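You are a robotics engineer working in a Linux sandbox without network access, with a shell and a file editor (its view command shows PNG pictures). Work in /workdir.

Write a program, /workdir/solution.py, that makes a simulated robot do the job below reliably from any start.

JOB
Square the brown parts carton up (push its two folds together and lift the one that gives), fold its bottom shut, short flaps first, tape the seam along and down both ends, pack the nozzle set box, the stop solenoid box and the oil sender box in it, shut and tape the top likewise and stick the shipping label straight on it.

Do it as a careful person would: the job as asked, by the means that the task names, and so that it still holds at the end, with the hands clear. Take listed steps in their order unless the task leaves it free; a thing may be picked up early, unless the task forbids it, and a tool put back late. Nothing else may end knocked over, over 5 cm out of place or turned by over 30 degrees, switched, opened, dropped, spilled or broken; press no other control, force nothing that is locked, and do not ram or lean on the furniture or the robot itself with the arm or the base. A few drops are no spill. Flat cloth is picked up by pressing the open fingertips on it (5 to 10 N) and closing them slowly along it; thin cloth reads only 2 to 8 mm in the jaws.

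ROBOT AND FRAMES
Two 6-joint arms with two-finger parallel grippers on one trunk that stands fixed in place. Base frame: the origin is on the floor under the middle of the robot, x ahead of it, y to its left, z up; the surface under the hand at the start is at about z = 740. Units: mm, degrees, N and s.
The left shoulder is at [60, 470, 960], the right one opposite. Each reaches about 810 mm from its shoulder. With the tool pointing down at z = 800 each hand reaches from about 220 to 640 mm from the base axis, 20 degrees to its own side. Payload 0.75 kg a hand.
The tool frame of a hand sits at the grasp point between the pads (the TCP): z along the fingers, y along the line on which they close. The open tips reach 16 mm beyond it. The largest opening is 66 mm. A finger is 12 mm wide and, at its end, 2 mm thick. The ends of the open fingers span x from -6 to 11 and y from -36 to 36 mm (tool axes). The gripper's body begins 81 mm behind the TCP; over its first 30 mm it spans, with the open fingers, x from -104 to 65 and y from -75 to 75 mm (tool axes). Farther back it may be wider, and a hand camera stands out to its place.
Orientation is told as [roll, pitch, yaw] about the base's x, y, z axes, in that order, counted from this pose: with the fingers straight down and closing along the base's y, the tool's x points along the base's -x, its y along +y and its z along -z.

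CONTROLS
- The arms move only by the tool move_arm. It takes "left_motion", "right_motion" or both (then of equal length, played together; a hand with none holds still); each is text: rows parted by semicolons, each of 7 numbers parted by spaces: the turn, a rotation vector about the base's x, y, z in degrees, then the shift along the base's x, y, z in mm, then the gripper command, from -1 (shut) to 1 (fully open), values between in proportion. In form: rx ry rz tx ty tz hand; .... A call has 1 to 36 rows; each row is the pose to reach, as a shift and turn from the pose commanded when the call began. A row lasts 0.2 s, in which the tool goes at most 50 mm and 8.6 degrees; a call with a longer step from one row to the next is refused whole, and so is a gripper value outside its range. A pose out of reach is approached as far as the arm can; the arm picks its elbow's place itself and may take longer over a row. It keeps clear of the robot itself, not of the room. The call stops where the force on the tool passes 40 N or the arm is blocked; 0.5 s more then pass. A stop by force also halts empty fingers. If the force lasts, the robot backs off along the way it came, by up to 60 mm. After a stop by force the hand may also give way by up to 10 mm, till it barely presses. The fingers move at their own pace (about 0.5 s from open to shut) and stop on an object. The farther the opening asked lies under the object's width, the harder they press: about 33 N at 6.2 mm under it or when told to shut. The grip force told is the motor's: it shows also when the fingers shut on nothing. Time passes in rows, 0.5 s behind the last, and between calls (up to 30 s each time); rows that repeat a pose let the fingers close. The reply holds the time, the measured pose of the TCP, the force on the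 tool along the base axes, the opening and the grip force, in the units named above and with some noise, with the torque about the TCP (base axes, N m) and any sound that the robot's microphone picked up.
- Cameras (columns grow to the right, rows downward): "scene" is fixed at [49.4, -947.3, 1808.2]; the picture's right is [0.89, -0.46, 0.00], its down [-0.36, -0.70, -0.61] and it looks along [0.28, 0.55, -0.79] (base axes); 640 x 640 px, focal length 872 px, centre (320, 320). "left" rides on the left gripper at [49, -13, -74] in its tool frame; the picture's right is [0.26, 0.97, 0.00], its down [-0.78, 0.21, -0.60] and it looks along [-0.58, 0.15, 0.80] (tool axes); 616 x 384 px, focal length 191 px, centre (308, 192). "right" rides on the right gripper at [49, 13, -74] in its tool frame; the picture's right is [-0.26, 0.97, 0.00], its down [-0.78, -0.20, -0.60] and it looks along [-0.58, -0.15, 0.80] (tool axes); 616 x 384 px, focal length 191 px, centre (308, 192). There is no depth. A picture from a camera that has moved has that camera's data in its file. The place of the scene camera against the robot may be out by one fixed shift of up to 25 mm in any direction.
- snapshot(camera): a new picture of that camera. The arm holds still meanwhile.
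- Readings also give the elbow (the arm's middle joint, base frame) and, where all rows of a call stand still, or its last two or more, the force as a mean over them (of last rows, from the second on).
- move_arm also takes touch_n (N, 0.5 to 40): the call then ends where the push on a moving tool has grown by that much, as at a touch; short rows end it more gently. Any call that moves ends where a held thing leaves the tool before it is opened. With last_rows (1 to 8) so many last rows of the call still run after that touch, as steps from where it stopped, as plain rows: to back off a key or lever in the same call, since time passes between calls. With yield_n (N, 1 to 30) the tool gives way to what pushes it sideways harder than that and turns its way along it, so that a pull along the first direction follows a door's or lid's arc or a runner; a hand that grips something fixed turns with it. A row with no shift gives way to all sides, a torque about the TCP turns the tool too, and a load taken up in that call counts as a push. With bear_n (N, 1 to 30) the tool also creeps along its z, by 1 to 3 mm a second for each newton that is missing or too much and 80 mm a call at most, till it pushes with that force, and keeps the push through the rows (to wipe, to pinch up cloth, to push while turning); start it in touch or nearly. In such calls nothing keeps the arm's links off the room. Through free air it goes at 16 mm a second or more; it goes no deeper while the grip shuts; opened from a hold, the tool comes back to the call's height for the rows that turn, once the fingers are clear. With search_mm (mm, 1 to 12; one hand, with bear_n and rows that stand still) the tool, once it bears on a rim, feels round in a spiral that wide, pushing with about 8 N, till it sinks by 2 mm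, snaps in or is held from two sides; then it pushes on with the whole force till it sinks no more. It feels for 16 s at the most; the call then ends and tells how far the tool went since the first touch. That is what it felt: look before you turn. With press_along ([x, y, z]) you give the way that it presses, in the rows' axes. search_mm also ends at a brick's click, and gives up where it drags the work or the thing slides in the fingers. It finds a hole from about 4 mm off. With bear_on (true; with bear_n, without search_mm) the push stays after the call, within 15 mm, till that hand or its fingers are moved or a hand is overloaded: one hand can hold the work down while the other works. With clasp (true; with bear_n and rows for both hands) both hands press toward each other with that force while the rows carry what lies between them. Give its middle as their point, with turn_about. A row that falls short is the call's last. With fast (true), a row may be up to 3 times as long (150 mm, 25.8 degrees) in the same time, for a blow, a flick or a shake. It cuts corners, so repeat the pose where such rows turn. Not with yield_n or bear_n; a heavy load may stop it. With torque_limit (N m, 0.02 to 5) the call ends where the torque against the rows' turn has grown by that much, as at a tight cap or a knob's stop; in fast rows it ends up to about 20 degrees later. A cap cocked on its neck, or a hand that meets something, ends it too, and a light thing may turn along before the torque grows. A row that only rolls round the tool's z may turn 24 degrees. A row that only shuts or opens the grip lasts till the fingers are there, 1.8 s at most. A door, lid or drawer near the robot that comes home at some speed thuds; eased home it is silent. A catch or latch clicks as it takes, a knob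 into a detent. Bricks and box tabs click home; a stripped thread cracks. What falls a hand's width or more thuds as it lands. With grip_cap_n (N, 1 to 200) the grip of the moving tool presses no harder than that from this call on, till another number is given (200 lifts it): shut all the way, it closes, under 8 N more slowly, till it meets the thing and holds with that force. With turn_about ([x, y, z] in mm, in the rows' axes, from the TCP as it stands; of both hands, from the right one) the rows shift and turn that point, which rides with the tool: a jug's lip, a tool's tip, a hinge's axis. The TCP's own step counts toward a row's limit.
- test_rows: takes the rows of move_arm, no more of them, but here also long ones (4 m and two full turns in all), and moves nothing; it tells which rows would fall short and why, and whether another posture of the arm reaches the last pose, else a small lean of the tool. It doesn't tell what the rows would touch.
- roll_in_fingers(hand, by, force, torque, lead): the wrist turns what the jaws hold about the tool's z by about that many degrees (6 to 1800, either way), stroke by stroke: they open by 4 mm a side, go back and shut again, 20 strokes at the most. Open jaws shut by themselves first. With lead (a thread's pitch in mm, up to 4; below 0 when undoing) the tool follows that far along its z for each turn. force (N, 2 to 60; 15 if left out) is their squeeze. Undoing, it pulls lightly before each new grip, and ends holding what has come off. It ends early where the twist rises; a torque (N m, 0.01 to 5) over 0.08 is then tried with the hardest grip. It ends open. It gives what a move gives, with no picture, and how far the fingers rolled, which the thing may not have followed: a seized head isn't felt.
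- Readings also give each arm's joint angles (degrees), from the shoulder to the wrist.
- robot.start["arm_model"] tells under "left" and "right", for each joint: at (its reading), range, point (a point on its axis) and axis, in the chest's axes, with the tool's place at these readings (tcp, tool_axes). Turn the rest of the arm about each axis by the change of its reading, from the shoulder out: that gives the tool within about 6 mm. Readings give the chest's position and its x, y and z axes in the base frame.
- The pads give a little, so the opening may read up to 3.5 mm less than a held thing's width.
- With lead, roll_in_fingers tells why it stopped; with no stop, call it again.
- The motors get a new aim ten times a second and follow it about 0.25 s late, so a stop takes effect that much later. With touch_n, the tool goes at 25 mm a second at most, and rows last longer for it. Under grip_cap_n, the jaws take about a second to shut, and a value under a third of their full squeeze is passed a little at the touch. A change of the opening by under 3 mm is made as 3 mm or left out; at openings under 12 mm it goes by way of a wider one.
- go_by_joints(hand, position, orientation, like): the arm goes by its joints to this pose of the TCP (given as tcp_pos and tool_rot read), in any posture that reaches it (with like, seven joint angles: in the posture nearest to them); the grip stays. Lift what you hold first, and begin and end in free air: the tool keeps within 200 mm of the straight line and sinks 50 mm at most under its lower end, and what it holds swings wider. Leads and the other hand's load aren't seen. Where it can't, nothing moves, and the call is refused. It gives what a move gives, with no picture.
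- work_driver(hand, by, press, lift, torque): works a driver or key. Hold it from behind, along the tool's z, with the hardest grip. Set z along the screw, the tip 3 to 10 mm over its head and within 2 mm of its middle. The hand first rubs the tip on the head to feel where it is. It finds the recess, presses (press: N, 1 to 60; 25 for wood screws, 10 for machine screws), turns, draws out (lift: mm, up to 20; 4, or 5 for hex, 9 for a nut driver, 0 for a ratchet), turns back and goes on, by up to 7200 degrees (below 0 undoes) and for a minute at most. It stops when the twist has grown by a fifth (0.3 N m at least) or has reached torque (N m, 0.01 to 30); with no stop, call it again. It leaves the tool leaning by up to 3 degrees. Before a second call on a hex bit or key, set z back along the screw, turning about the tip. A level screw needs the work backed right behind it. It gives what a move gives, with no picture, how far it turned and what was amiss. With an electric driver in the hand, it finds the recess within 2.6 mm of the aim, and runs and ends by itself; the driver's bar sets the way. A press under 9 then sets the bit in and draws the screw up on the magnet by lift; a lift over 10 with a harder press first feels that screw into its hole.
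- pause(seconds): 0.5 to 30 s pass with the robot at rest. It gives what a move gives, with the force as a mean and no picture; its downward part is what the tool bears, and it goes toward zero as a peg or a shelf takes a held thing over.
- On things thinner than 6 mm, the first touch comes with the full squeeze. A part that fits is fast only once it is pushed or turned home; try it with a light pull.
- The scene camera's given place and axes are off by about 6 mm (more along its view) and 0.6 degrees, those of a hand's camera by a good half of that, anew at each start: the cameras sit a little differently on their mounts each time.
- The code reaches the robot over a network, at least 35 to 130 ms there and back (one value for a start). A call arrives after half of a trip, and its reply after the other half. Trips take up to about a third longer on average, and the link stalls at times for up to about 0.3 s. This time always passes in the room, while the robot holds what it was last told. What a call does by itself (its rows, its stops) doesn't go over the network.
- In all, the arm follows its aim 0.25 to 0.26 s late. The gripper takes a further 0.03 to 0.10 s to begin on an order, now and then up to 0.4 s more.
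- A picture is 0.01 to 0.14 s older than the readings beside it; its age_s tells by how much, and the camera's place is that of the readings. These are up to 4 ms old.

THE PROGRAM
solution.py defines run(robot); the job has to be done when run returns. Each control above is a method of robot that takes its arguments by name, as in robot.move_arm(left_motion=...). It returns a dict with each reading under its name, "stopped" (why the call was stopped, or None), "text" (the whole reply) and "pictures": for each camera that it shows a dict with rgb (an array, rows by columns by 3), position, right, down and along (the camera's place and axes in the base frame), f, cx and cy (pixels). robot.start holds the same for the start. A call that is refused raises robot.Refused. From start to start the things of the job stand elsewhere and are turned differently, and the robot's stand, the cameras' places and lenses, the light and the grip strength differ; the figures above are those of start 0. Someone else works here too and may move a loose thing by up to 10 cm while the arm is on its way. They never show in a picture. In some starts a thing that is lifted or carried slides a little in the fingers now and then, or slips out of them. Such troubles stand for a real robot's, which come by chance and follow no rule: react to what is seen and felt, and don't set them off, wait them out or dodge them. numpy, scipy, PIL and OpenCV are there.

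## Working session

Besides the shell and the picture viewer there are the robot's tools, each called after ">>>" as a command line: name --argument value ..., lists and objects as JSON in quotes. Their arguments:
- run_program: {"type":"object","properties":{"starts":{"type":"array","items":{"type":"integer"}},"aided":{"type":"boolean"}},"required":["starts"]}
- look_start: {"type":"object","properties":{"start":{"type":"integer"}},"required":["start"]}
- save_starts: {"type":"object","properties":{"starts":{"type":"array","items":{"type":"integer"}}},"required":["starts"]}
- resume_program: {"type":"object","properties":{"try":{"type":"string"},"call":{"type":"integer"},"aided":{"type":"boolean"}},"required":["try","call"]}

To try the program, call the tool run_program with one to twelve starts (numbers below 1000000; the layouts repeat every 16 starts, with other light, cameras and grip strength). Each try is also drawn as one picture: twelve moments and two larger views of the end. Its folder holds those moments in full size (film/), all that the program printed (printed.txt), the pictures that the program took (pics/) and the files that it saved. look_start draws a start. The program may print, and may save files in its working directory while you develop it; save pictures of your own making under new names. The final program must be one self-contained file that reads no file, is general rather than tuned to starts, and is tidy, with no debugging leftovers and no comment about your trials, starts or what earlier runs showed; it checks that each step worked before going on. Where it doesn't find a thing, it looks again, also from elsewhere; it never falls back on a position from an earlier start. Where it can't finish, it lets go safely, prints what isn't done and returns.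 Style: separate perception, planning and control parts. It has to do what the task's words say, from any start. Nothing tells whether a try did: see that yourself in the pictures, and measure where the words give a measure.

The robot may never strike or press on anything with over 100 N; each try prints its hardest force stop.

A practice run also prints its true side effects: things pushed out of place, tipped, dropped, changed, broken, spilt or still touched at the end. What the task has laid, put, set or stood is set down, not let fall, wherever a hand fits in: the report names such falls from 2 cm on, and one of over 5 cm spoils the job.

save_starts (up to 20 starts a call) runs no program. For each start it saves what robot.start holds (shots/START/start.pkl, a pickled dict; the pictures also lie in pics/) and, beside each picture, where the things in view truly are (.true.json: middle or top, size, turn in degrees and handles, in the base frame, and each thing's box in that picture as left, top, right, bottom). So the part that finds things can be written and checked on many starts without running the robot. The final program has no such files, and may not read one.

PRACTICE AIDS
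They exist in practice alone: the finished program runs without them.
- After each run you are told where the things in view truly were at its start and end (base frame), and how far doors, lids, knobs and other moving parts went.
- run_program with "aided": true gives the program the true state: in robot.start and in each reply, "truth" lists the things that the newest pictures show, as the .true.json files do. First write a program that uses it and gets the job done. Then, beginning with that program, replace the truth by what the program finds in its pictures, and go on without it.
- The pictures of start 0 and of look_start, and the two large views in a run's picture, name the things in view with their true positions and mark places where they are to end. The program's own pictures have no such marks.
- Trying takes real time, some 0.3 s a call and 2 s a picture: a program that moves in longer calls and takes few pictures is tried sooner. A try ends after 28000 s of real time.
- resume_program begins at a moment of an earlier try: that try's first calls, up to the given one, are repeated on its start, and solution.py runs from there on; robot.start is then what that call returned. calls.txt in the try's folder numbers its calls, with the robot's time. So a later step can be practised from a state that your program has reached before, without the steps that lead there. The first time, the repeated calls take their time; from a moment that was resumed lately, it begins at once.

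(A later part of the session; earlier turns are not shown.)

```bash
cd /workdir && cat src/see.py
```

```text
# ======================================================================================
# Perception: pictures
# ======================================================================================

# Ranges of hue (degrees) and saturation in white-balanced log-chroma, and of brightness against the table.
COLOURS = {"card": ((-74, -46), (0.2, 1.3), (0.16, 9)), "tape": ((-71, -54), (0.55, 2), (0.16, 9)),
           "orange": ((-51, -15), (0.36, 3), (0.16, 9)), "yellow": ((-108, -73), (0.3, 4), (0.16, 9)),
           "green": ((-170, -125), (0.3, 3), (0.16, 9)), "blue": ((118, 155), (0.25, 0.9), (0.2, 9)),
           "white": ((-181, 181), (-1, 0.2), (0.9, 9)), "dark": ((-181, 181), (-1, 0.5), (0, 0.58))}
LABELLED = ("orange", "yellow", "green")
CELL = 4.0


def chroma(rgb):
    return np.log((rgb[..., [0, 2]] + 4) / (rgb[..., [1]] + 4))


def pixel(values):
    return np.round(values * 16).astype(np.int32)


def outline(points):
    """Indices of the convex hull's corners, in the order that puts the outside to the edge's right."""
    return cv2.convexHull(points.astype(np.float32), clockwise=False, returnPoints=False)[:, 0]


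def level_grid(xs, ys, z):
    return np.stack(np.meshgrid(np.arange(*xs, CELL), np.arange(*ys, CELL), [z]), -1)[:, :, 0]


def blobs(mask, least=12):
    """The outer contours of a mask's patches, small gaps bridged, largest first."""
    closed = cv2.morphologyEx(mask.astype(np.uint8), cv2.MORPH_CLOSE, np.ones((5, 5), np.uint8))
    contours = cv2.findContours(closed, cv2.RETR_EXTERNAL, cv2.CHAIN_APPROX_NONE)[0]
    return sorted((c for c in contours if cv2.contourArea(c) >= least), key=cv2.contourArea, reverse=True)


class Picture:
    """A picture with its camera. `doubt` bounds the error of the camera's pose: a turn about `pivot`, a shift."""

    def __init__(self, data, position, axes, pivot, doubt):
        self.rgb = cv2.GaussianBlur(np.asarray(data["rgb"], np.float32), (0, 0), 0.6)
        self.size = self.rgb.shape[:2]
        self.f, self.centre = data["f"], vec(data["cx"], data["cy"]) - 0.5
        self.position, self.axes, self.pivot, self.doubt = position, axes, pivot, np.repeat(doubt, 3)
        self.hidden = np.zeros(self.size, np.uint8)
        self.masks = {}

    def placed(self, error):
        """The camera's position and axes after a turn (degrees) about the pivot and a shift."""
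        R = from_rotvec(error[:3])
        return self.pivot + R @ (self.position - self.pivot) + error[3:], self.axes @ R.T

    def correct(self, error):
        self.position, self.axes = self.placed(error)

    def relative_to(self, p, R):
        """From now on, points are given in the frame of a hand at this pose."""
        self.position, self.pivot, self.axes = (self.position - p) @ R, (self.pivot - p) @ R, self.axes @ R
        return self

    def project(self, points, error=None):
        """Pixel coordinates; points behind the camera give NaN."""
        position, axes = (self.position, self.axes) if error is None else self.placed(error)
        q = (points - position) @ axes.T
        return self.centre + self.f * q[..., :2] / np.where(q[..., 2:] > 5, q[..., 2:], np.nan)

    def sample(self, layer, pixels, outside=0):
        flat = np.nan_to_num(pixels, nan=-99).clip(-99, 9999).astype(np.float32).reshape(-1, pixels.shape[-2], 2)
        values = cv2.remap(layer, flat, None, cv2.INTER_LINEAR, borderValue=(outside,) * 3)
        return values.reshape(pixels.shape[:-1] + layer.shape[2:])

    def shows(self, points):
        return self.sample(self.hidden, self.project(points), 1) == 0

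    def silhouette(self, solids):
        mask = np.zeros(self.size, np.uint8)
        for solid in solids:
            corners = self.project(solid)
            corners = corners[~np.isnan(corners[:, 0])].clip(-4000, 4000)
            if len(corners) > 2:
                cv2.fillConvexPoly(mask, pixel(corners[outline(corners)]), 1, shift=4)
        return mask

    def table_colour(self):
        """The chroma and brightness of the grey table."""
        grid = level_grid((255, 650), (-600, 300), TABLE)
        colours = self.sample(self.rgb, self.project(grid))[self.shows(grid)]
        colours = colours[colours[:, 1] > 60]
        tints, grey = chroma(colours), np.zeros(2)
        for radius in (0.25, 0.15, 0.08, 0.05):
            near = np.linalg.norm(tints - grey, axis=1) < radius
            if near.sum() < 30:
                return None
            grey = np.median(tints[near], axis=0)
        return grey, float(np.median(colours[near, 1]))

    def balance(self, grey, brightness):
        tint = (chroma(self.rgb) - grey).astype(np.float32)
        self.saturation = np.hypot(tint[..., 0], tint[..., 1])
        self.hue = np.degrees(np.arctan2(tint[..., 1], tint[..., 0]))
        self.value = self.rgb.max(axis=2) / brightness

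    def mask(self, colour):
        if colour not in self.masks:
            found = 1 - self.hidden
            for layer, (low, high) in zip((self.hue, self.saturation, self.value), COLOURS[colour]):
                found &= (layer > low) & (layer < high)
            if colour in LABELLED:
                for blob in blobs(found):
                    cv2.fillConvexPoly(found, cv2.convexHull(blob), 1)
            strength = np.clip((self.value - 0.9) / 0.45, 0, 1) if colour == "white" else 1
            self.masks[colour] = (found * strength).astype(np.float32)
        return self.masks[colour]


# ======================================================================================
# Perception: fitting a model's outline to pictures
# ======================================================================================

def outline_samples(picture, parts, error, spacing=5.0):
    """Points on the outline of each colour: vertex pairs, blend, pixel, outward normal and colour."""
    starts = np.cumsum([0] + [len(solid) for _, solid in parts])
    pixels = picture.project(np.vstack([solid for _, solid in parts]), error)
    hulls = {i: starts[i] + outline(pixels[starts[i]:starts[i + 1]]) for i in range(len(parts))
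             if not np.isnan(pixels[starts[i]:starts[i + 1]]).any()}
    rows = []
    for i, hull in hulls.items():
        for a, b in zip(hull, np.roll(hull, -1)):
            n = min(150, int(norm(pixels[b] - pixels[a]) / spacing + 0.5)) if parts[i][0] else 0
            rows += [(a, b, (k + 0.5) / n, i) for k in range(n)]
    rows = np.array(rows).reshape(-1, 4)
    a, b, blend, owner = rows[:, 0].astype(int), rows[:, 1].astype(int), rows[:, 2:3], rows[:, 3].astype(int)
    along = pixels[b] - pixels[a]
    normals = along[:, ::-1] * (1, -1) / np.linalg.norm(along, axis=1, keepdims=True)
    points = pixels[a] + blend * along
    keep = np.ones(len(rows), bool)
    colours = np.array([parts[i][0] for i in owner])
    for i, hull in hulls.items():
        edges = pixels[np.roll(hull, -1)] - pixels[hull]
        offsets = (points + 1.5 * normals)[:, None] - pixels[hull]
        inside = (offsets[..., 0] * edges[:, 1] - offsets[..., 1] * edges[:, 0] < 0).all(axis=1)
        keep &= ~(inside & (owner != i) & ((colours == parts[i][0]) | (parts[i][0] is None)))
    return a[keep], b[keep], blend[keep], points[keep], normals[keep], colours[keep]


def edge_offsets(picture, colour, points, normals, reach):
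    """How far along each normal the colour ends (NaN if it doesn't), and whether that could be seen."""
    steps = np.arange(-reach - 3, reach + 4)
    lines = points[:, None] + normals[:, None] * steps[:, None]
    profile = picture.sample(picture.mask(colour), lines)
    blind = picture.sample(picture.hidden, lines, 1) > 0
    index = np.arange(3, len(steps) - 3)
    inner = (profile[:, index - 3] + profile[:, index - 2] + profile[:, index - 1]) / 3
    outer = (profile[:, index + 3] + profile[:, index + 2] + profile[:, index + 1]) / 3
    drop = np.where(blind[:, index + 3] | blind[:, index - 3], 0, inner - outer)
    best = np.argmax(drop - 0.25 * np.abs(steps[index]) / reach, axis=1)
    rows = np.arange(len(points))
    window = picture.sample(picture.rgb, lines)[rows[:, None], best[:, None] + np.arange(7)]
    contrast = window[:, 0] - window[:, -1]
    share = ((window - window[:, -1:]) * contrast[:, None]).sum(axis=2) / ((contrast ** 2).sum(axis=1)[:, None] + 1)
    offsets = steps[index][best] - 3.5 + share.clip(0, 1).sum(axis=1)
    return np.where(drop[rows, best] > 0.55, offsets, np.nan), ~blind[:, reach:reach + 7].any(axis=1)


class Fit:
    """The parameters at which a model's outline best matches some pictures.

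    `model(parameters)` gives a list of (colour, convex solid); a colour of None only hides. The
    cameras' poses are corrected along with the parameters, within their doubt and the covariance `shared`.
    """

    def __init__(self, model, guess, spread, pictures, reaches=(14, 10, 6, 4, 3, 3), shared=0.0):
        self.model, self.pictures, n = model, pictures, len(guess)
        self.prior = np.concatenate([guess, np.zeros(6 * len(pictures))])
        covariance = np.diag(np.concatenate([spread, *(picture.doubt for picture in pictures)]) ** 2.0)
        covariance[n:, n:] += shared
        self.stiffness = np.linalg.inv(covariance)
        self.state = self.prior.copy()
        for reach in reaches:
            self.step(n, reach)
        self.values, self.errors = self.state[:n], self.state[n:].reshape(-1, 6)
        self.sigma = np.sqrt(np.diag(self.covariance))[:n]

    def step(self, n, reach):
        def vertices(values):
            return np.vstack([solid for _, solid in self.model(values)])

        values = self.state[:n]
        parts, here = self.model(values), vertices(values)
        nudged = [vertices(values + 0.1 * change) for change in np.eye(n)]
        jacobians, offsets, self.seen, self.matched = [np.zeros((0, len(self.state)))], [[]], [], []
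        for k, picture in enumerate(self.pictures):
            own = slice(n + 6 * k, n + 6 * k + 6)
            error = self.state[own]
            a, b, blend, points, normals, colours = outline_samples(picture, parts, error)
            found, seen = np.full(len(a), np.nan), np.zeros(len(a), bool)
            for colour in set(colours):
                these = colours == colour
                found[these], seen[these] = edge_offsets(picture, colour, points[these], normals[these], reach)
            self.seen.append(int(seen.sum()))
            self.matched.append(int((seen & (np.abs(found) < 2.5)).sum()))
            J = np.zeros((len(a), len(self.state)))
            moved = [picture.project(other, error) for other in nudged]
            moved += [picture.project(here, error + 0.1 * change) for change in np.eye(6)]
            for column, pixels in zip([*range(n), *range(own.start, own.stop)], moved):
                J[:, column] = ((pixels[a] + blend * (pixels[b] - pixels[a]) - points) * normals).sum(axis=1) / 0.1
            usable = ~np.isnan(found + J.sum(axis=1))
            jacobians.append(J[usable])
            offsets.append(found[usable])
        J, offsets = np.vstack(jacobians), np.concatenate(offsets)
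        change = np.zeros(len(self.state))
        for scale in (reach, reach / 2, reach / 4, reach / 4):
            weights = 0.25 / (1 + ((offsets - J @ change) / scale) ** 2)
            self.covariance = np.linalg.inv(J.T @ (J * weights[:, None]) + self.stiffness)
            change = self.covariance @ (J.T @ (weights * offsets) + self.stiffness @ (self.prior - self.state))
        self.state = self.state + change

    @property
    def agreement(self):
        """The share of the visible outline that the pictures bear out."""
        return sum(self.matched) / (sum(self.seen) + 5)


# ======================================================================================
# Perception: finding things
# ======================================================================================

WORKTOP = (140, 720), (-760, 480)


def plan_view(pictures, colour, z, area):
    """For each cell of a level grid, the share of the pictures in which it has this colour."""
    grid = level_grid(*area, z)
    votes, views = np.zeros(grid.shape[:2], np.float32), np.zeros(grid.shape[:2], np.float32)
    for picture in pictures:
        votes += picture.sample(picture.mask(colour), picture.project(grid))
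        views += picture.shows(grid)
    return votes / np.maximum(views, 1)


def scan(pictures, patches, yaws, area=WORKTOP):
    """The pose (x, y, yaw) at which patches (colour, z, weight, x range, y range) fit best, and its score."""
    views = {key: plan_view(pictures, *key, area) for key in {patch[:2] for patch in patches}}
    half = int(max(np.abs(patch[3:]).max() for patch in patches) * 1.42 / CELL) + 1
    best = -np.inf, None
    for yaw in yaws:
        score = 0
        for colour, z, weight, xs, ys in patches:
            corners = placed(block(xs, ys, (0,)), 0, turn(Z, yaw))[[0, 1, 3, 2], :2] / CELL + half
            kernel = cv2.fillConvexPoly(np.zeros((2 * half + 1,) * 2, np.float32), pixel(corners), 1, shift=4)
            score = score + weight * cv2.filter2D(views[colour, z], -1, kernel / kernel.sum(),
                                                  borderType=cv2.BORDER_CONSTANT)
        row, column = np.unravel_index(np.argmax(score), score.shape)
        if score[row, column] > best[0]:
            best = float(score[row, column]), vec(area[0][0] + column * CELL, area[1][0] + row * CELL, yaw)
    return best[::-1]


def rectangle(colour, z, xs, ys, margin):
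    """Patches that score 1 for a rectangle of a colour with none of it around."""
    wider = (xs[0] - margin, xs[1] + margin), (ys[0] - margin, ys[1] + margin)
    ratio = np.ptp(wider[0]) * np.ptp(wider[1]) / (np.ptp(xs) * np.ptp(ys))
    return [(colour, z, 1 + 0.5 / (ratio - 1), xs, ys), (colour, z, -0.5 * ratio / (ratio - 1), *wider)]


def around(point, reach):
    return (point[0] - reach, point[0] + reach), (point[1] - reach, point[1] + reach)


def search(model, guesses, steps, pictures, colour="card"):
    """The parameters near some guess at which a model's silhouette covers most of a colour and least else."""
    gains = [(2 * picture.mask(colour) - 1) * (1 - picture.hidden) for picture in pictures]

    def score(values):
        solids = [solid for _, solid in model(values)]
        return sum(cv2.mean(gain, mask)[0] * cv2.countNonZero(mask) for gain, mask in
                   zip(gains, (picture.silhouette(solids) for picture in pictures)))

    best = max(((score(guess), guess) for guess in guesses), key=lambda pair: pair[0])
    for scale in (1, 1, 1, 0.5, 0.5, 0.25):
        for change in np.diag(steps)[np.nonzero(steps)] * scale:
            best = max(best, *((score(best[1] + sign * change), best[1] + sign * change) for sign in (1, -1)),
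                       key=lambda pair: pair[0])
    return best[1]


def best_fit(model, guesses, spread, pictures):
    return max((Fit(model, guess, spread, pictures) for guess in guesses), key=lambda fit: sum(fit.matched))


def sure(fit, agreement=0.6, sigma=(4, 4, 5)):
    """The fitted parameters, or None unless the pictures bear them out and pin them down."""
    return fit.values if fit.agreement > agreement and (fit.sigma[:3] < sigma).all() else None


def spot_flat_carton(pictures, area=WORKTOP):
    return scan(pictures, rectangle("card", TABLE + 9, (-99, 241), (-120, 120), 30), range(-180, 0, 6), area)[0]


def find_flat_carton(pictures, area=WORKTOP):
    """Of the two ways in which the outline fits, the one whose slots lie on dark lines."""
    def slot_brightness(pose):
        lines = [Frame((*pose[:2], TABLE + 9), pose[2]).at(u, side * v)
                 for u in range(34, 49) for side in (1, -1) for v in range(60, 112, 4)]
        lines = np.reshape(lines, (15, -1, 3))
        values = [np.where(picture.shows(lines), picture.sample(picture.value, picture.project(lines)), np.nan)
                  for picture in pictures]
        ratios = np.concatenate([value.min(axis=0) / value.max(axis=0) for value in values])
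        return np.mean([1, *ratios[~np.isnan(ratios)]])

    def reversed_pose(pose):
        return vec(*Frame((*pose[:2], 0), pose[2]).at(142, 0)[:2], wrap(pose[2] + 180))

    pose = Fit(flat_carton, spot_flat_carton(pictures, area), (30, 30, 10), pictures).values
    return sure(Fit(flat_carton, min(pose, reversed_pose(pose), key=slot_brightness), (10, 10, 5), pictures))


def find_box(name, pictures, area=WORKTOP):
    colour, length, width, height = BOXES[name]
    patches = rectangle(colour, TABLE + height / 2, (-length / 2, length / 2), (-width / 2, width / 2), 25)
    pose, score = scan(pictures, patches, range(0, 180, 15), area)
    if score < 0.3:
        return None
    return sure(best_fit(box_model(name), [pose + (0, 0, d) for d in (0, 45, 90, -45)], (30, 30, 45), pictures))


def find_gun(pictures, area=WORKTOP):
    patches = [("blue", GUN_LEVEL, 0.4, (-148, -28), (-28, -7)), ("blue", GUN_LEVEL + 26, 0.3, (14, 60), (-16, 30)),
               ("card", GUN_LEVEL + 12, 0.4, (-15, 89), (-45, 59))]
    pose, score = scan(pictures, patches, range(0, 360, 8), area)
    return sure(Fit(gun_model, pose, (30, 30, 15), pictures)) if score > 0.45 else None


def find_label(pictures, area=WORKTOP):
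    """The label on its feeder, which faces the robot's side of the table."""
    patches = [("white", LABEL_LEVEL, 1.0, (-50, 50), (-31, 31))]
    patches += [("white", LABEL_LEVEL, -0.33, xs, ys)
                for xs, ys in (((-15, 88), (35, 56)), ((-15, 88), (-56, -35)), ((55, 88), (-35, 35)))]
    pose, score = scan(pictures, patches, range(-80, 81, 10), area)
    return sure(Fit(label_model(LABEL_LEVEL), pose, (15, 15, 10), pictures), 0.45) if score > 0.35 else None


def find_tube(pictures, guesses):
    """The opened carton that lies on the table: its pose and the angle to which it is open."""
    start = search(lying_carton, guesses, (30, 30, 12, 14), pictures)
    return sure(Fit(lying_carton, start, (15, 15, 8, 10), pictures))


def find_standing_carton(pictures, top, guesses):
    """Its place, its heading and the angles of the four upper flaps."""
    model = standing_carton(top)
    start = search(model, guesses, (25, 25, 12, 15, 15, 15, 15), pictures)
    return sure(Fit(model, start, (15, 15, 8, 12, 12, 12, 12), pictures))


def find_tipped_carton(pictures, guess):
    return sure(Fit(tipped_carton, search(tipped_carton, [guess], (25, 25, 12), pictures), (15, 15, 8), pictures))


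def find_held_gun(pictures):
    """How far the gun is off its usual seat. The pictures are relative to the hand."""
    fit = Fit(held_gun_model, np.zeros(6), (5, 5, 5, 2, 5, 3), pictures, (16, 12, 8, 5, 4, 3, 3))
    return sure(fit, 0.45, 9)


def find_held_label(pictures, place, level, tilt):
    found = sure(Fit(held_label_model(level, tilt), (*place, 18), (10, 10, 8, 8), pictures), 0.5)
    return None if found is None else found[:3]


def find_stuck_label(pictures, place, top):
    sheet = rectangle("white", top, (-LABEL_HALF_LENGTH, LABEL_HALF_LENGTH), (-LABEL_HALF_WIDTH, LABEL_HALF_WIDTH), 10)
    pose, score = scan(pictures, sheet, place[2] + np.arange(-40, 41, 10), around(place, 120))
    return sure(Fit(label_model(top), pose, (10, 10, 8), pictures), 0.45) if score > 0.35 else None


def tape_is_whole(pictures, mouth):
    """Whether the seam, and a stretch down each end, is redder than the bare card beside it."""
    def redder(picture, middle, normal):
        points = mouth.place(middle + np.outer((-7, 0, 7, -60, -52, -44, 44, 52, 60), Y))
        if unit(mouth.local(picture.position) - middle) @ normal < 0.2 or not picture.shows(points).all():
            return False
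        red = chroma(picture.sample(picture.rgb, picture.project(points)))[:, 0]
        return red[:3].min() - np.median(red[3:]) > 0.06

    spots = [(x * X, Z) for x in range(-90, 91, 15)]
    spots += [(vec(side * (HALF_LENGTH + HALF_CARD), 0, -depth), side * X) for side in (1, -1) for depth in (14, 22, 30)]
    return all(any(redder(picture, *spot) for picture in pictures) for spot in spots)


def shows_through(pictures, mouth, colour):
    """Whether a colour is seen through the carton's open top, more vivid than card in the shade ever is."""
    def area(picture):
        low, high = COLOURS[colour][0]
        vivid = (picture.hue > low + 6) & (picture.hue < high - 3) & (picture.saturation > 0.5) & (picture.hidden == 0)
        return picture.sample(vivid.astype(np.float32), picture.project(opening)).sum() * CELL ** 2

    opening = mouth.place(level_grid((8 - HALF_LENGTH, HALF_LENGTH - 8), (8 - HALF_WIDTH, HALF_WIDTH - 8), 0))
    return max(map(area, pictures)) > 80


FINDERS = {CARTON: find_flat_carton, GUN: find_gun, LABEL: find_label,
           **{name: functools.partial(find_box, name) for name in BOXES}}
MODELS = {CARTON: flat_carton, GUN: gun_model, LABEL: label_model(LABEL_LEVEL),
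          **{name: box_model(name) for name in BOXES}}


# ======================================================================================
# Perception: the cameras and their calibration
# ======================================================================================

JOINT_DOUBT = vec(1.0, 0.6, 0.6, 2.5, 1.5, 3.5)
MOUNT_DOUBT, SCENE_DOUBT = np.repeat((0.35, 1.0), 3), np.repeat((0.7, 15.0), 3)


class Shot:
    """A raw picture, with each arm's joint readings and opening at that time."""

    def __init__(self, camera, data, arms):
        self.camera, self.data, self.arms = camera, data, arms
        self.position = vec(*data["position"])
        self.axes = np.array([data["right"], data["down"], data["along"]], float)


def moved(mount, error):
    return mount[0] + error[3:], mount[1] @ from_rotvec(error[:3]).T


class Eyes:
    """Turns shots into pictures whose cameras stand where they truly stood."""

    def __init__(self, shots):
        """`shots` must show the table in each camera, and the open fingers in the hands' own."""
        self.offsets = {hand: np.zeros(6) for hand in HANDS}
        self.scene_error = np.zeros(6)
        self.told_mounts, self.mounts, self.light = {}, {}, {}
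        for camera in ("scene", *HANDS):
            own = [shot for shot in shots if shot.camera == camera]
            if camera in HANDS:
                self.told_mounts[camera] = self.mounts[camera] = self.mount_as_told(own)
            colours = [colour for colour in (self.unbalanced(shot).table_colour() for shot in own) if colour]
            self.light[camera] = [np.median(part, axis=0) for part in zip(*colours or [(np.zeros(2), 140)])]
            if camera in HANDS:
                self.mounts[camera] = self.mount_by_fingers(own)

    @staticmethod
    def mount_as_told(shots):
        poses = [forward_kinematics(shot.camera, shot.arms[shot.camera][0]) for shot in shots]
        u, _, v = np.linalg.svd(sum(shot.axes @ R for shot, (_, R) in zip(shots, poses)))
        return np.median([(shot.position - p) @ R for shot, (p, R) in zip(shots, poses)], axis=0), u @ v

    def mount_by_fingers(self, shots):
        """The fingers stand still in their own camera while the background changes."""
        camera, mount = shots[0].camera, self.told_mounts[shots[0].camera]
        rgb = np.percentile([shot.data["rgb"] for shot in shots], 70, axis=0)
        picture = Picture({**shots[0].data, "rgb": rgb}, *mount, mount[0], (0.35, 5.0))
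        tips = picture.project(block((3,), (-33, 33), (0,))).mean(axis=0).astype(int)
        picture.hidden[:] = 1
        picture.hidden[tips[1] - 50:tips[1] + 95, tips[0] - 135:tips[0] + 135] = 0
        picture.balance(*self.light[camera])
        wedges = [("dark", wedge) for wedge in finger_wedges(FULL_OPENING)]
        fit = Fit(lambda _: wedges, [], [], [picture], (16, 14, 10, 6, 4, 3, 3))
        return moved(mount, fit.errors[0]) if fit.agreement > 0.6 else mount

    def joints(self, shot, hand):
        q = shot.arms[hand][0]
        if hand == shot.camera:
            position, axes = self.told_mounts[hand]
            R = shot.axes.T @ axes
            q = nearest_joints(hand, shot.position - R @ position, R, q)
        return q + self.offsets[hand]

    def unbalanced(self, shot):
        poses = {hand: (*forward_kinematics(hand, self.joints(shot, hand)), shot.arms[hand][1]) for hand in HANDS}
        solids = [solid for hand in HANDS if hand != shot.camera for solid in arm_solids(hand, *poses[hand])]
        if shot.camera in HANDS:
            (p, R, opening), (position, axes) = poses[shot.camera], self.mounts[shot.camera]
            picture = Picture(shot.data, p + R @ position, axes @ R.T, p, (0.3, 1.5))
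            solids += [placed(solid, p, R) for solid in finger_solids(opening)]
        else:
            position, axes = moved((shot.position, shot.axes), self.scene_error)
            picture = Picture(shot.data, position, axes, position, (0.05, 1.0))
        picture.hidden = picture.silhouette(solids)
        return picture

    def picture(self, shot):
        picture = self.unbalanced(shot)
        picture.balance(*self.light[shot.camera])
        return picture

    def sensitivity(self, shot):
        """How the camera's error follows from those of the left arm, the right arm and the scene camera."""
        gain = np.zeros((6, 30))
        if shot.camera in HANDS:
            first, q = 12 * HANDS.index(shot.camera), self.joints(shot, shot.camera)
            p, R = forward_kinematics(shot.camera, q)
            for i, change in enumerate(np.eye(6)):
                there, turned = forward_kinematics(shot.camera, q + 0.1 * change)
                gain[:, first + i] = np.concatenate([rotvec(turned @ R.T), there - p]) / 0.1
            gain[:, first + 6:first + 12] = np.kron(np.eye(2), R)
        else:
            gain[:, 24:] = np.eye(6)
        return gain

    def calibrate(self, shots, things):
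        """Corrects the joints' zero points and the cameras so that all shots agree on (model, pose) pairs."""
        def model(values):
            return [part for (one, _), pose in zip(things, values.reshape(-1, 3)) for part in one(pose)]

        pictures = [self.picture(shot) for shot in shots]
        gain = np.vstack([self.sensitivity(shot) for shot in shots])
        doubt = np.diag(np.concatenate([JOINT_DOUBT, MOUNT_DOUBT] * 2 + [SCENE_DOUBT]) ** 2)
        guess = np.concatenate([pose for _, pose in things])
        fit = Fit(model, guess, np.full(len(guess), 30.0), pictures, (28, 22, 16, 12, 8, 5, 4, 3, 3),
                  gain @ doubt @ gain.T)
        change = doubt @ gain.T @ fit.stiffness[len(guess):, len(guess):] @ fit.errors.ravel()
        for hand, own in zip(HANDS, change[:24].reshape(2, 12)):
            self.offsets[hand] = self.offsets[hand] + own[:6]
            position, axes = self.mounts[hand]
            self.mounts[hand] = moved((from_rotvec(own[6:9]) @ position, axes), own[6:])
        self.scene_error = self.scene_error + change[24:]
        return fit
```

```bash
cd /workdir && cat src/plan.py
```

```text
# ======================================================================================
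# Planning: reach and room
# ======================================================================================

HAND_POINTS = filled(HAND_BODY)
FINGER_POINTS = filled(finger_wedges(0)[:1])


def facing(bearing, pitch=0.0):
    """The tool pointing down, pitched forward along a bearing."""
    return turn(Z, bearing) @ turn(Y, -pitch) @ TOOL_DOWN


def within_reach(hand, p, R, spare=25.0):
    short = spare - reach_left(hand, p, R)
    return p + max(short, 0) * unit(SHOULDER[hand] + WRIST_TO_TIP * R[:, 2] - p)


def lifted(pose, by):
    return (pose[0] + by * Z, *pose[1:])


def raised(hand, pose, level):
    """The pose brought up to a level, and in towards the shoulder if it would be out of reach there."""
    p, R = vec(*pose[0][:2], max(level, pose[0][2])), pose[1]
    wrist = p - WRIST_TO_TIP * R[:, 2] - SHOULDER[hand]
    spare = math.sqrt((UPPER_ARM + FOREARM - 15) ** 2 - wrist[2] ** 2) - norm(wrist[:2])
    return (p + min(spare, 0) * unit(wrist * (1, 1, 0)), *pose[1:])


def strain(hand, pose):
    """Zero for a pose that the arm takes with ease; grows towards and beyond its limits."""
    q = inverse_kinematics(hand, *pose[:2])
    beyond = np.maximum(JOINT_RANGE[:, 0] + 12 - q, q - JOINT_RANGE[:, 1] + 12).clip(0).sum()
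    reach = reach_left(hand, *pose[:2])
    return max(0.0, 25 - reach, 25 - 3 * reach) + 2 * beyond + max(0.0, 15 - q[4])


def hand_points(pose):
    finger = FINGER_POINTS + Y * pose[2] / 2
    return placed(np.vstack([HAND_POINTS, finger, finger * (1, -1, 1)]), *pose[:2])


class Obstacle(Frame):
    """An upright block that stands on the table, widened all round by a radius."""

    def __init__(self, pose, xs, ys, top, radius=0.0):
        super().__init__((*pose[:2], 0), pose[2])
        self.low, self.high, self.top, self.radius = vec(xs[0], ys[0]), vec(xs[1], ys[1]), top, radius

    def distance(self, points):
        local = self.local(points)
        aside = np.maximum(self.low - local[:, :2], local[:, :2] - self.high)
        aside = np.hypot(*aside.clip(0).T) + aside.max(axis=1).clip(None, 0) - self.radius
        above = local[:, 2] - self.top
        return float((np.hypot(aside.clip(0), above.clip(0)) + np.maximum(aside, above).clip(None, 0)).min())


ROBOT_STAND = Obstacle((0, 0, 0), (-300, 180), (-900, 900), 820)
BACK_OF_BENCH = Obstacle((0, 0, 0), (690, 1500), (-900, 900), 1100)


def obstacles_of(name, pose):
    if name in BOXES:
        _, length, width, height = BOXES[name]
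        return [Obstacle(pose, (-length / 2, length / 2), (-width / 2, width / 2), TABLE + height)]
    if name == GUN:
        return [Obstacle(pose, (-153, -15), (-32, -3), 786), Obstacle(pose, (37, 37), (7, 7), 797, 55),
                Obstacle(pose, (70, 142), (-52, -30), 797, 14)]
    if name == LABEL:
        return [Obstacle(pose, (-27, 93), (-59, 59), 820), Obstacle(pose, (-51, 0), (-32, 32), 820)]
    return [Obstacle(pose, (-99, 241), (-122, 122), TABLE + 12)]


def room_of(poses, *names):
    return [ROBOT_STAND, BACK_OF_BENCH] + [part for name in names for part in obstacles_of(name, poses[name])]


def crowding(points, room, margin=15.0):
    return sum(max(0.0, margin - obstacle.distance(points)) for obstacle in room)


def cheapest(options, *costs):
    """The option with the least sum of costs, and that sum. Later costs are reckoned only where they may matter."""
    best = None, np.inf
    for total, option in sorted(((costs[0](option), option) for option in options), key=lambda pair: pair[0]):
        for cost in costs[1:]:
            total += cost(option) if total < best[1] else 0
        if total < best[1]:
            best = option, total
    return best


def product(*ranges):
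    return list(itertools.product(*ranges))


def on_bench(pose, z=TABLE):
    return Frame((*pose[:2], z), pose[2])


# ======================================================================================
# Planning: looking
# ======================================================================================

def viewpoint(hand, target, bearing, pitch, distance):
    """A pose from which the hand's camera sees the target clear of the fingers."""
    R = facing(bearing, pitch)
    p = vec(*target) - R @ (vec(49, 0, -90) + distance * vec(-sin(13), 0, cos(13)))
    return within_reach(hand, p, R), R, FULL_OPENING


# For each hand: the target's x and y, the bearing, the pitch and the distance.
SURVEY = [((330, 200, 0, 0, 440), (330, -330, 0, 0, 440)),
          ((540, 150, 0, 18, 470), (520, -380, 0, 15, 450)),
          ((400, 100, 45, 10, 400), (420, -380, -50, 10, 400)),
          ((430, 20, -45, 15, 420), (420, -170, 45, 15, 420)),
          ((400, -30, -90, 20, 420), (400, -220, 90, 20, 400)),
          ((420, -100, -75, 42, 520), (420, -120, 70, 40, 500))]


REST = {"left": (vec(300, 330, 1010), TOOL_DOWN, FULL_OPENING), "right": (vec(300, -400, 1010), TOOL_DOWN, FULL_OPENING)}


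def survey_poses(variant=0):
    return [{hand: viewpoint(hand, (x + 25 * variant, y, TABLE), bearing, pitch, distance + 30 * variant)
             for hand, (x, y, bearing, pitch, distance) in zip(HANDS, pair)} for pair in SURVEY]


def side_views(target, variant=0):
    """Both hands look at a target from their own sides."""
    bearing, pitch, distance = ((65, 30, 400), (40, 30, 400), (85, 42, 430))[variant % 3]
    return {hand: viewpoint(hand, target - MIRROR[hand] * 30 * Y, MIRROR[hand] * bearing, pitch, distance)
            for hand in HANDS}


# ======================================================================================
# Planning: squaring the carton
# ======================================================================================

FOLD_LEVEL = 7.8


def fold_stop(carton, u, z, tilt=20.0):
    """The shut left fingertips beside the fold that stays down, given by their front and their lowest edge."""
    R = tool_axes(carton.x * sin(tilt) - Z * cos(tilt), carton.y)
    return carton.at(u - 2.3 * cos(tilt), 0, z + 8.4 * sin(tilt)), R, 0


def astride_fold(carton, tilt):
    return tool_axes(-carton.x * sin(tilt) - Z * cos(tilt), Z * sin(tilt) - carton.x * cos(tilt))


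def fold_lifter(carton, angle, squeeze, z, tilt=25.0):
    """The open right hand with its lower fingertip on the fold that gives, once that has risen to an angle."""
    R = astride_fold(carton, tilt)
    tip = carton.at(100 + 140 * cos(angle) - squeeze, 0, z + 140 * sin(angle) + 2 * sin(tilt))
    return tip + R[:, 1] * FULL_OPENING / 2, R, FULL_OPENING


def top_presser(carton, angle, press):
    """From there the hand leans over, so that its other fingertip bears on the upper wall instead."""
    R = astride_fold(carton, -9)
    return carton.at(36 + 140 * cos(angle), 0, 7.5 + 140 * sin(angle) - press) - R[:, 1] * FULL_OPENING / 2, R, FULL_OPENING


def tube_grip(carton, depth, rise=0.0, pitch=0.0, opening=FULL_OPENING):
    """The right hand level along the lying carton, astride its upper wall, `depth` past the flap's edge."""
    return carton.at(15, depth - 122, 145 + rise), turn(carton.x, -pitch) @ tool_axes(carton.y, -Z), opening


def wall_grip(pose, lift, opening=0.0):
    """That same grip once the carton stands on the edges of its top flaps."""
    return on_bench(pose, UPTURNED_TOP).at(-15, -HALF_WIDTH, FLAP - HALF_CARD - 82 + lift), facing(pose[2]), opening


def upturning_way(tube, goal):
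    return [tube_grip(tube, 82, 55, 0, 0), tube_grip(tube, 96, 125, 35, 0), tube_grip(tube, 125, 120, 75, 0),
            raised("right", wall_grip(goal, 55), 0), wall_grip(goal, 15)]


def squaring_poses(carton):
    return [("left", fold_stop(carton, -113, 0)), ("left", fold_stop(carton, -95, 0)),
            ("right", fold_lifter(carton, 0, -12, 0)), ("right", fold_lifter(carton, 45, -25, 0)),
            ("right", top_presser(carton, 135, 5)), ("right", tube_grip(carton, 82)), ("right", tube_grip(carton, -12, 3, 24))]


FLAT_POINTS = filled(FLAT_SOLIDS)
LEANING_POINTS = np.array([(-104 - k, v, k) for k in range(0, 101, 12) for v in range(-122, 123, 15)], float)


def flat_way(start, end, count):
    """Poses of the flat carton as it is slid and turned about its middle."""
    a, b = (on_bench(pose).at(71, 0) for pose in (start, end))
    middles = [Frame(a + (b - a) * share, start[2] + wrap(end[2] - start[2]) * share)
               for share in np.linspace(0, 1, count + 1)[1:]]
    return [vec(*middle.at(-71, 0)[:2], middle.yaw) for middle in middles]


def sliding_stroke(start, end, room):
    """Ways for the shut hands, on opposite spots of the flat carton, that take it towards a pose; and where it gets to.

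    The left hand stays out of it while it can't reach."""
    def ways(spot, pitch, spread=1):
        u, v = 140 * spread * cos(spot), 95 * spread * sin(spot)
        return dict(left=[(on_bench(pose).at(71 + u, v, 10), facing(-60, pitch), 0) for pose in poses],
                    right=[(on_bench(pose).at(71 - u, -v, 10), facing(20), 0) for pose in poses])

    def awkwardness(option):
        left, right = ways(*option).values()
        return 0.3 * option[1] + sum(0.1 * abs(wrap(heading(a[0] - b[0]) - 105)) + strain("left", a) + strain("right", b)
                                     for a, b in zip(left, right))

    def tightness(option):
        return 7 * crowding(np.vstack([hand_points(pose) for way in ways(*option).values() for pose in way]), room, 10)

    poses = [start, *flat_way(start, end, 4 * math.ceil(abs(wrap(end[2] - start[2])) / 55 + 1e-6))[:4]]
    best = ways(*cheapest(product(range(0, 360, 15), (25, 35, 45)), awkwardness, tightness)[0])
    if max(strain("left", pose) for pose in best["left"]) > 15:
        best = dict(right=ways(0, 0, 0)["right"])
    return best, poses[-1]


def squaring_space(start, end):
    return np.vstack([*(on_bench(pose).place(FLAT_POINTS) for pose in flat_way(start, end, 4)),
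                      on_bench(end).place(LEANING_POINTS),
                      *(hand_points(pose) for _, pose in squaring_poses(on_bench(end)))])


def in_the_way(name, pose, space, margin=10.0):
    return any(part.distance(space) < margin for part in obstacles_of(name, pose))


def squaring_place(poses):
    """Where the flat carton is best squared: the feeder stays, the boxes and the gun can be moved aside."""
    def clearing(place):
        space = squaring_space(start, place)
        return crowding(space, room_of(poses, LABEL), 20) + 12 * in_the_way(GUN, poses[GUN], space, 16) \
            + sum(5 * in_the_way(name, poses[name], space, 12) for name in BOXES)

    start = tuple(poses[CARTON])
    places = [start] + product(range(355, 440, 15), range(-220, 26, 12), range(-114, -49, 8))
    return vec(*cheapest(places, lambda v: 0.1 * abs(v[0] - 400) + 0.5 * abs(v[2] + 90) + 0.02 * abs(v[1] - start[1]),
                         lambda v: 6 * (v != start) + sum(strain(*pose) for pose in squaring_poses(on_bench(v))),
                         clearing)[0])


# ======================================================================================
# Planning: moving the boxes
# ======================================================================================

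Hold = collections.namedtuple("Hold", "hand flip pitch roll offset")
ROLLS = (0, -9, 9, -18, 18)


def box_grip(name, pose, hold, back=0.0, lift=0.0, opening=FULL_OPENING):
    """The hand astride a box, or `back` from there along the fingers."""
    width, height = BOXES[name][2:]
    R = turn(Z, pose[2] + hold.flip) @ turn(X, hold.roll) @ facing(0, hold.pitch)
    along = hold.offset * np.sign(cos(hold.flip))
    return on_bench(pose).at(along, 0, height - 0.4 * width + lift) - back * R[:, 2], R, opening


def box_points(name, pose, lift=0.0):
    return filled([box_model(name)(pose)[0][1]]) + lift * Z


def grip_cost(name, pose, hold, room):
    grips = [box_grip(name, pose, hold, back) for back in (0, 40, 85)]
    cost = strain(hold.hand, grips[0]) + strain(hold.hand, grips[1]) / 2
    if cost > 90:
        return 4 * cost
    points = np.vstack([hand_points(grip) for grip in grips])
    return cost + 7 * crowding(points, room, 10) + 3 * max(0.0, TABLE + 4 - points[:, 2].min())


def holds_for(name, pose, room, hand):
    """For each way round, the best hold on a box, with its cost."""
    def skew(hold):
        twist = abs(wrap(hold.flip, 180))
        span = width / (cos(twist) * cos(hold.roll)) + 12 * sin(twist)
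        return 0.15 * abs(hold.pitch) + 0.7 * abs(hold.roll) + 0.2 * abs(hold.offset) + 0.5 * twist + 4 * max(0.0, span - 55)

    length, width = BOXES[name][1:3]
    leans = product((0, -14, 14, -27, 27), range(-45, 46, 15), ROLLS, (0, -length / 5, length / 5))
    return [cheapest([Hold(hand, flip + twist, *rest) for twist, *rest in leans], skew,
                     lambda hold: grip_cost(name, pose, hold, room)) for flip in (0, 180)]


def carrying_places(name, start, end, hold):
    """Poses of a box from start to end, turning the way that the wrist can."""
    joints = [inverse_kinematics(hold.hand, *box_grip(name, pose, hold._replace(roll=0))[:2]) for pose in (start, end)]
    twist = np.diff([MIRROR[hold.hand] * (q[0] - q[5]) for q in joints])[0]
    change = vec(*(end - start)[:2], twist + wrap(end[2] - start[2] - twist))
    return [start + change * share for share in np.linspace(0, 1, 9)]


def plan_carry(name, start, room, spot_cost):
    """A hold and a spot for a box: what costs least of taking it, carrying it, setting it down and having it there.

    A box that the left hand can't get at is brought to it by the right one."""
    def way_strain(hold, spot):
        places = carrying_places(name, start, vec(*spot), hold)
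        return max(strain(hold.hand, box_grip(name, place, hold._replace(roll=0), lift=22)) for place in places)

    @functools.lru_cache(None)
    def cost_there(spot):
        tight = 4 * crowding(box_points(name, spot), room, 22)
        return tight + (100 if tight > 100 else spot_cost(spot) if hand == "left" else packing_hold(name, spot, room)[1])

    holds = {hand: holds_for(name, start, room, hand) for hand in HANDS}
    hand = min(HANDS, key=lambda hand: min(cost for _, cost in holds[hand]) + 25 * (hand == "right"))
    spots = product(range(280, 581, 30), range(-120, 361, 30), range(-180, 180, 45))
    (hold, _), spot = cheapest(product(holds[hand], spots),
                               lambda o: o[0][1] + 0.02 * norm(start[:2] - o[1][:2]) + 0.02 * abs(wrap(start[2] - o[1][2])),
                               lambda o: way_strain(o[0][0], o[1]),
                               lambda o: grip_cost(name, o[1], o[0][0]._replace(roll=0), room),
                               lambda o: cost_there(o[1]))[0]
    return hold, vec(*spot)


def carrying_way(name, start, end, hold, room):
    """Hand poses from the lift to above the spot, as low as the room allows."""
    places = carrying_places(name, start, end, hold)
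    for lift in (22, 65, 100, 205):
        way = [box_grip(name, place, hold._replace(roll=0), lift=lift, opening=0) for place in places]
        points = [box_points(name, place, lift) for place in places] + [hand_points(pose) for pose in way]
        if all(obstacle.distance(np.vstack(points)) > 8 for obstacle in room[2:]):
            break
    return [raised(hold.hand, pose, 0) for pose in way]


def parking_cost(name, space, room):
    """A spot has to be clear of a space, and is the better the more easily the box can be packed from there."""
    def cost(spot):
        overlap = max(0.0, 15 - obstacles_of(name, spot)[0].distance(space))
        return 6 * overlap + 0.5 * (200 if overlap > 10 else min(200, packing_hold(name, spot, room)[1]))
    return cost


# ======================================================================================
# Planning: flaps. `mouth` is the frame on top of the walls, its x along the seam and away from the robot.
# ======================================================================================

def end_folder(mouth, hand, inside, height, opening):
    """A hand across its end of the carton, with the inner finger that far inside the wall."""
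    side = MIRROR[hand]
    p = mouth.at(side * (HALF_LENGTH - inside + opening / 2), side * 22, height)
    return p, facing(mouth.yaw + side * 90, 12), opening


def side_folder(mouth, hand, inside, height, tilt=22.0, opening=50.0):
    """A hand on its own side of the carton, with both fingertips along the long flap."""
    side = MIRROR[hand]
    return mouth.at(0, side * (inside - HALF_WIDTH), height), facing(mouth.yaw - side * 90, -tilt), opening


def seam_holder(mouth, along, height):
    """The left hand from the near end, a fingertip on each long flap."""
    return mouth.at(along, 0, height), facing(mouth.yaw, 40), 60


def edge_holder(mouth, aside, height, tilt=55.0):
    """The left hand from its side, pressing on the flap beside the tape."""
    return mouth.at(30, aside, height), facing(mouth.yaw - 90, tilt), 40


# ======================================================================================
# Planning: the tape gun
# ======================================================================================

# Ways for the roller: along the seam, above the carton's top, and the gun's lean. They run through the card, since
# the gun is springy in the hand. The press is eased before an edge, or the roller would jump and cut the tape.
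OVER_FAR_EDGE = (78, -12, 10), (100, 5, 10), (100, 22, 5), (94, 20, 0), (92, -3, 0), (25, -3, 0)
ALONG_NEAR_HALF = (32, -8, -50), (15, -8, -50), (-5, -16, -50), (-30, -20, -50), (-92, -19, -50)
ROUND_NEAR_EDGE = (-108, -7, -50), (-119, 3, -52), (-128, -1, -56), (-130, -15, -58)
DOWN_NEAR_END = (-112, -15, -58), (-94, -13, -58), (-94, -23, -58), (-94, -26, -44), (-98, -32, -32), (-135, -44, -24)


def gun_grip(pose, back=0.0, lift=0.0, opening=50.0):
    R = facing(pose[2], 34)
    return on_bench(pose, GUN_LEVEL + lift).place(GUN_GRIP) + (TIP - back) * R[:, 2], R, opening


def handy(pose):
    """The gun's pose, turned about its handle just enough that the wrist never straightens on the way down to it."""
    def turned(angle):
        about = Frame(on_bench(pose).place(GUN_GRIP), pose[2] + angle)
        return vec(*about.place(-GUN_GRIP)[:2], about.yaw)

    def awkwardness(angle):
        joints = np.abs([inverse_kinematics("right", *gun_grip(turned(angle), lift=lift)[:2]) for lift in range(-10, 121, 10)])
        return 10 * max(0.0, 7 - joints[:, 4].min()) + 3 * max(0.0, joints[:, 5].max() - 166)

    return turned(cheapest(range(-16, 17, 2), abs, awkwardness)[0])


def gun_parking(pose, space):
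    """The nearest place to the right at which the gun is out of the way."""
    spots = [pose - (0, shift, 0) for shift in range(40, 301, 20)]
    return next((spot for spot in spots if not in_the_way(GUN, spot, space, 35)), spots[-1])


class HeldGun:
    """Poses of the right hand that put the gun's roller somewhere."""

    def __init__(self, slip):
        origin, self.axes = gun_in_hand(slip)
        self.roller = origin + self.axes @ GUN_ROLLER

    def hand_pose(self, roller, axes):
        R = axes @ self.axes.T
        return roller - R @ self.roller, R, 0

    def rolling(self, mouth, along, height, lean, swing=0.0):
        """The roller over the seam, the handle leaning away from the robot by `lean`."""
        return self.hand_pose(mouth.at(along, 0, height),
                              turn(Z, mouth.yaw + swing) @ np.column_stack([-Z, X, -Y]) @ turn(Z, -lean))

    def through_straight_wrist(self, mouth, along, height):
        """Poses that lean the gun towards the robot through the one pose at which the wrist can turn over."""
        def bend(v):
            q = inverse_kinematics("right", *self.rolling(mouth, along, height, *v)[:2])
            return q[4] * cos(q[3]), q[4] * sin(q[3])

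        lean, swing = least_squares(bend, (-45, 0)).x
        return [self.rolling(mouth, along, height, lean + more, swing) for more in (15, 4, -4, -12)]


def gun_showings(mouth):
    """Poses in which the left camera sees the gun's face against the table, and then its edge along the seam."""
    gun = HeldGun(np.zeros(6))
    return [dict(right=gun.hand_pose(vec(616, -251, 864), turn(Z, 35)), left=viewpoint("left", (490, -260, 860), -70, 40, 420)),
            dict(right=gun.rolling(mouth, 95, 75, 0), left=viewpoint("left", mouth.at(105, 0, 130), mouth.yaw - 8, 50, 270))]


def tape_views(mouth):
    """Pairs of poses from which both ends of the carton and its seam are seen."""
    near_end, far_end = mouth.at(-HALF_LENGTH, 0, -40), mouth.at(HALF_LENGTH, 0, -40)
    return [dict(left=viewpoint("left", near_end, -60, 25, 370), right=viewpoint("right", far_end, 95, 35, 260)),
            dict(left=viewpoint("left", near_end, -20, 35, 260), right=viewpoint("right", far_end, 115, 40, 300))]


# ======================================================================================
# Planning: turning the carton over, and packing it
# ======================================================================================

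def clasper(bench, hand, along, height, gap, turned):
    """A shut hand, nearly level, on its own side wall. Both roll together to turn the carton end over end."""
    side = -MIRROR[hand]
    R = tool_axes(-side * bench.y * cos(5) - Z * sin(5), side * bench.x)
    R = turn(R[:, 2], -side * (turned + 12)) @ R
    return bench.at(along, side * gap, height) - 3 * R[:, 0], R, 0


def end_grip(bench, depth, rise=0.0, pitch=0.0, opening=0.0):
    """The right hand astride the upper end wall of the tipped carton, `depth` past the flap's edge."""
    p = bench.at(depth - 118, 0, 2 * HALF_LENGTH + HALF_CARD + rise)
    return p, turn(bench.y, pitch) @ tool_axes(bench.x, -Z), opening


def upright_grip(pose, lift, opening=0.0):
    """That same grip once the carton stands on its bottom."""
    return on_bench(pose, UPRIGHT_TOP).at(HALF_LENGTH, 0, -19 + lift), facing(pose[2] + 90), opening


def righting_way(bench, goal):
    return [end_grip(bench, 82, 45), end_grip(bench, 110, 95, 35), end_grip(bench, 170, 65, 75),
            upright_grip(goal, 55), upright_grip(goal, 15)]


# The boxes lie side by side across the carton. For each: how far along it, and how far the hand leans to get there.
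PLACES = {"nozzle set box": (-57, 22), "stop solenoid box": (53, -22), "oil sender box": (-3, 0)}
PACKING_PITCH = -10


def packing_hold(name, pose, room):
    """The best way for the left hand to take a box such that it fits into the carton with it, and its cost."""
    holds = [Hold("left", *values, BOXES[name][1] / 6) for values in product((0, 180), PACKING_PITCH + vec(0, 7, -7), ROLLS)]
    return cheapest(holds, lambda hold: 0.7 * abs(hold.pitch - PACKING_PITCH) + 0.7 * abs(hold.roll),
                    lambda hold: grip_cost(name, pose, hold, room))


def in_carton(name, mouth, hold, lift, opening=0.0):
    """The last of the way down is along the fingers, which keeps the hand's body off the short flap's edge."""
    along, lean = PLACES[name]
    pose = (*mouth.at(along + sin(lean) * np.clip(lift, 0, 45), 0)[:2], mouth.yaw + 90)
    lift += 4 * HALF_CARD + BOXES[name][2] / 2 * abs(sin(lean))
    return box_grip(name, pose, Hold("left", 0, PACKING_PITCH, lean, hold.offset), lift=lift, opening=opening)


def inside_view(mouth):
    return viewpoint("left", mouth.at(0, 0, -60), mouth.yaw - 90, -8, 330)


def standing_obstacle(pose):
    return Obstacle(pose, (-106, 106), (-140, 140), UPTURNED_TOP)


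# ======================================================================================
# Planning: the label
# ======================================================================================

LabelHold = collections.namedtuple("LabelHold", "tilt swing")
LABEL_ASIDE = 35.0


def label_grip(pose, level, hold, back=0.0, opening=0.0):
    """The left hand nearly level at the label's free end, swung away from the feeder, a finger on each face."""
    fingers = turn(Z, pose[2] + hold.swing) @ vec(0, -cos(hold.tilt), -sin(hold.tilt))
    return on_bench(pose, level).place(LABEL_GRIP) - back * fingers, tool_axes(fingers, -Z), opening


def label_hold(pose):
    """The levellest hold for which the arm has reach and room."""
    def awkwardness(hold):
        grips = [label_grip(pose, LABEL_LEVEL + lift, hold, back, 30) for lift, back in ((0, 0), (0, 30), (20, 60))]
        points = filled([solid for grip in grips for solid in arm_solids("left", *grip)[3:]])
        return sum(strain("left", grip) for grip in grips) + 2 * crowding(points, [ROBOT_STAND], 8)

    holds = [LabelHold(*values) for values in product((8, 14, 20), (15, 8, 25))]
    return cheapest(holds, lambda hold: hold.tilt + 0.7 * abs(hold.swing - 15), awkwardness)[0]


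def label_place(mouth):
    """On the left flap, in line with the seam."""
    return vec(*mouth.at(0, LABEL_ASIDE)[:2], mouth.yaw)


def held_label_views(mouth):
    return [viewpoint("right", mouth.at(0, LABEL_ASIDE), mouth.yaw + bearing, pitch, distance)
            for bearing, pitch, distance in ((90, 50, 260), (110, 35, 280), (70, 35, 280))]


def corrected(place, seen):
    """The pose to aim at, given that aiming at `place` has brought a thing to `seen`."""
    wanted = on_bench(place)
    return vec(*wanted.place(on_bench(seen).local(wanted.origin))[:2], place[2] + wrap(place[2] - seen[2]))


def label_rest(hold):
    """How far over the carton the fingertips are when the lower finger meets its edge."""
    return 17 - 26 * sin(hold.tilt)


def label_presser(mouth, along, height, opening):
    return mouth.at(along, LABEL_ASIDE, height), facing(mouth.yaw + 90, 20), opening


# ======================================================================================
# Planning: where the standing carton is worked on
# ======================================================================================

STANDING_POINTS = filled([block((-106, 106), (-76, 76), (0, 50, 100))])
GUN_POINTS = filled([block((100, 160), (-32, 32), (35, 100)), block((160, 265), (-32, 32), (90, 150))])


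def taping_place(poses):
    room = room_of(poses, GUN, LABEL)
    return vec(*cheapest(product(range(352, 363, 5), range(-84, -59, 8), (-20,)), lambda v: abs(v[0] - 362) + 0.2 * abs(v[1] + 68),
                         lambda v: crowding(on_bench(v).place(np.vstack([STANDING_POINTS, GUN_POINTS])), room, 18))[0])


def packing_place(poses):
    def reach(place):
        mouth = on_bench(place, UPRIGHT_TOP)
        packing = [in_carton(name, mouth, Hold("left", 0, 0, 0, BOXES[name][1] / 6), lift) for name in BOXES for lift in (0, 150)]
        return sum(strain("left", pose) for pose in packing) + strain("right", end_folder(mouth, "right", -16, 88, 6))

    room = room_of(poses, GUN, LABEL)
    return vec(*cheapest(product(range(322, 351, 7), range(-60, 11, 10), (-20, -10)), lambda v: 0.2 * abs(v[0] - 350) + 0.1 * v[1],
                         reach, lambda v: 3 * crowding(on_bench(v).place(STANDING_POINTS), room, 25))[0])


def work_space(taping, packing):
    """Points over the part of the table that the carton and the hands around it take up."""
    return np.vstack([on_bench(taping).place(filled([block((-135, 165), (-200, 110), (0, 40))])),
                      on_bench(packing).place(filled([block((-125, 125), (-100, 165), (0, 40))]))])
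```

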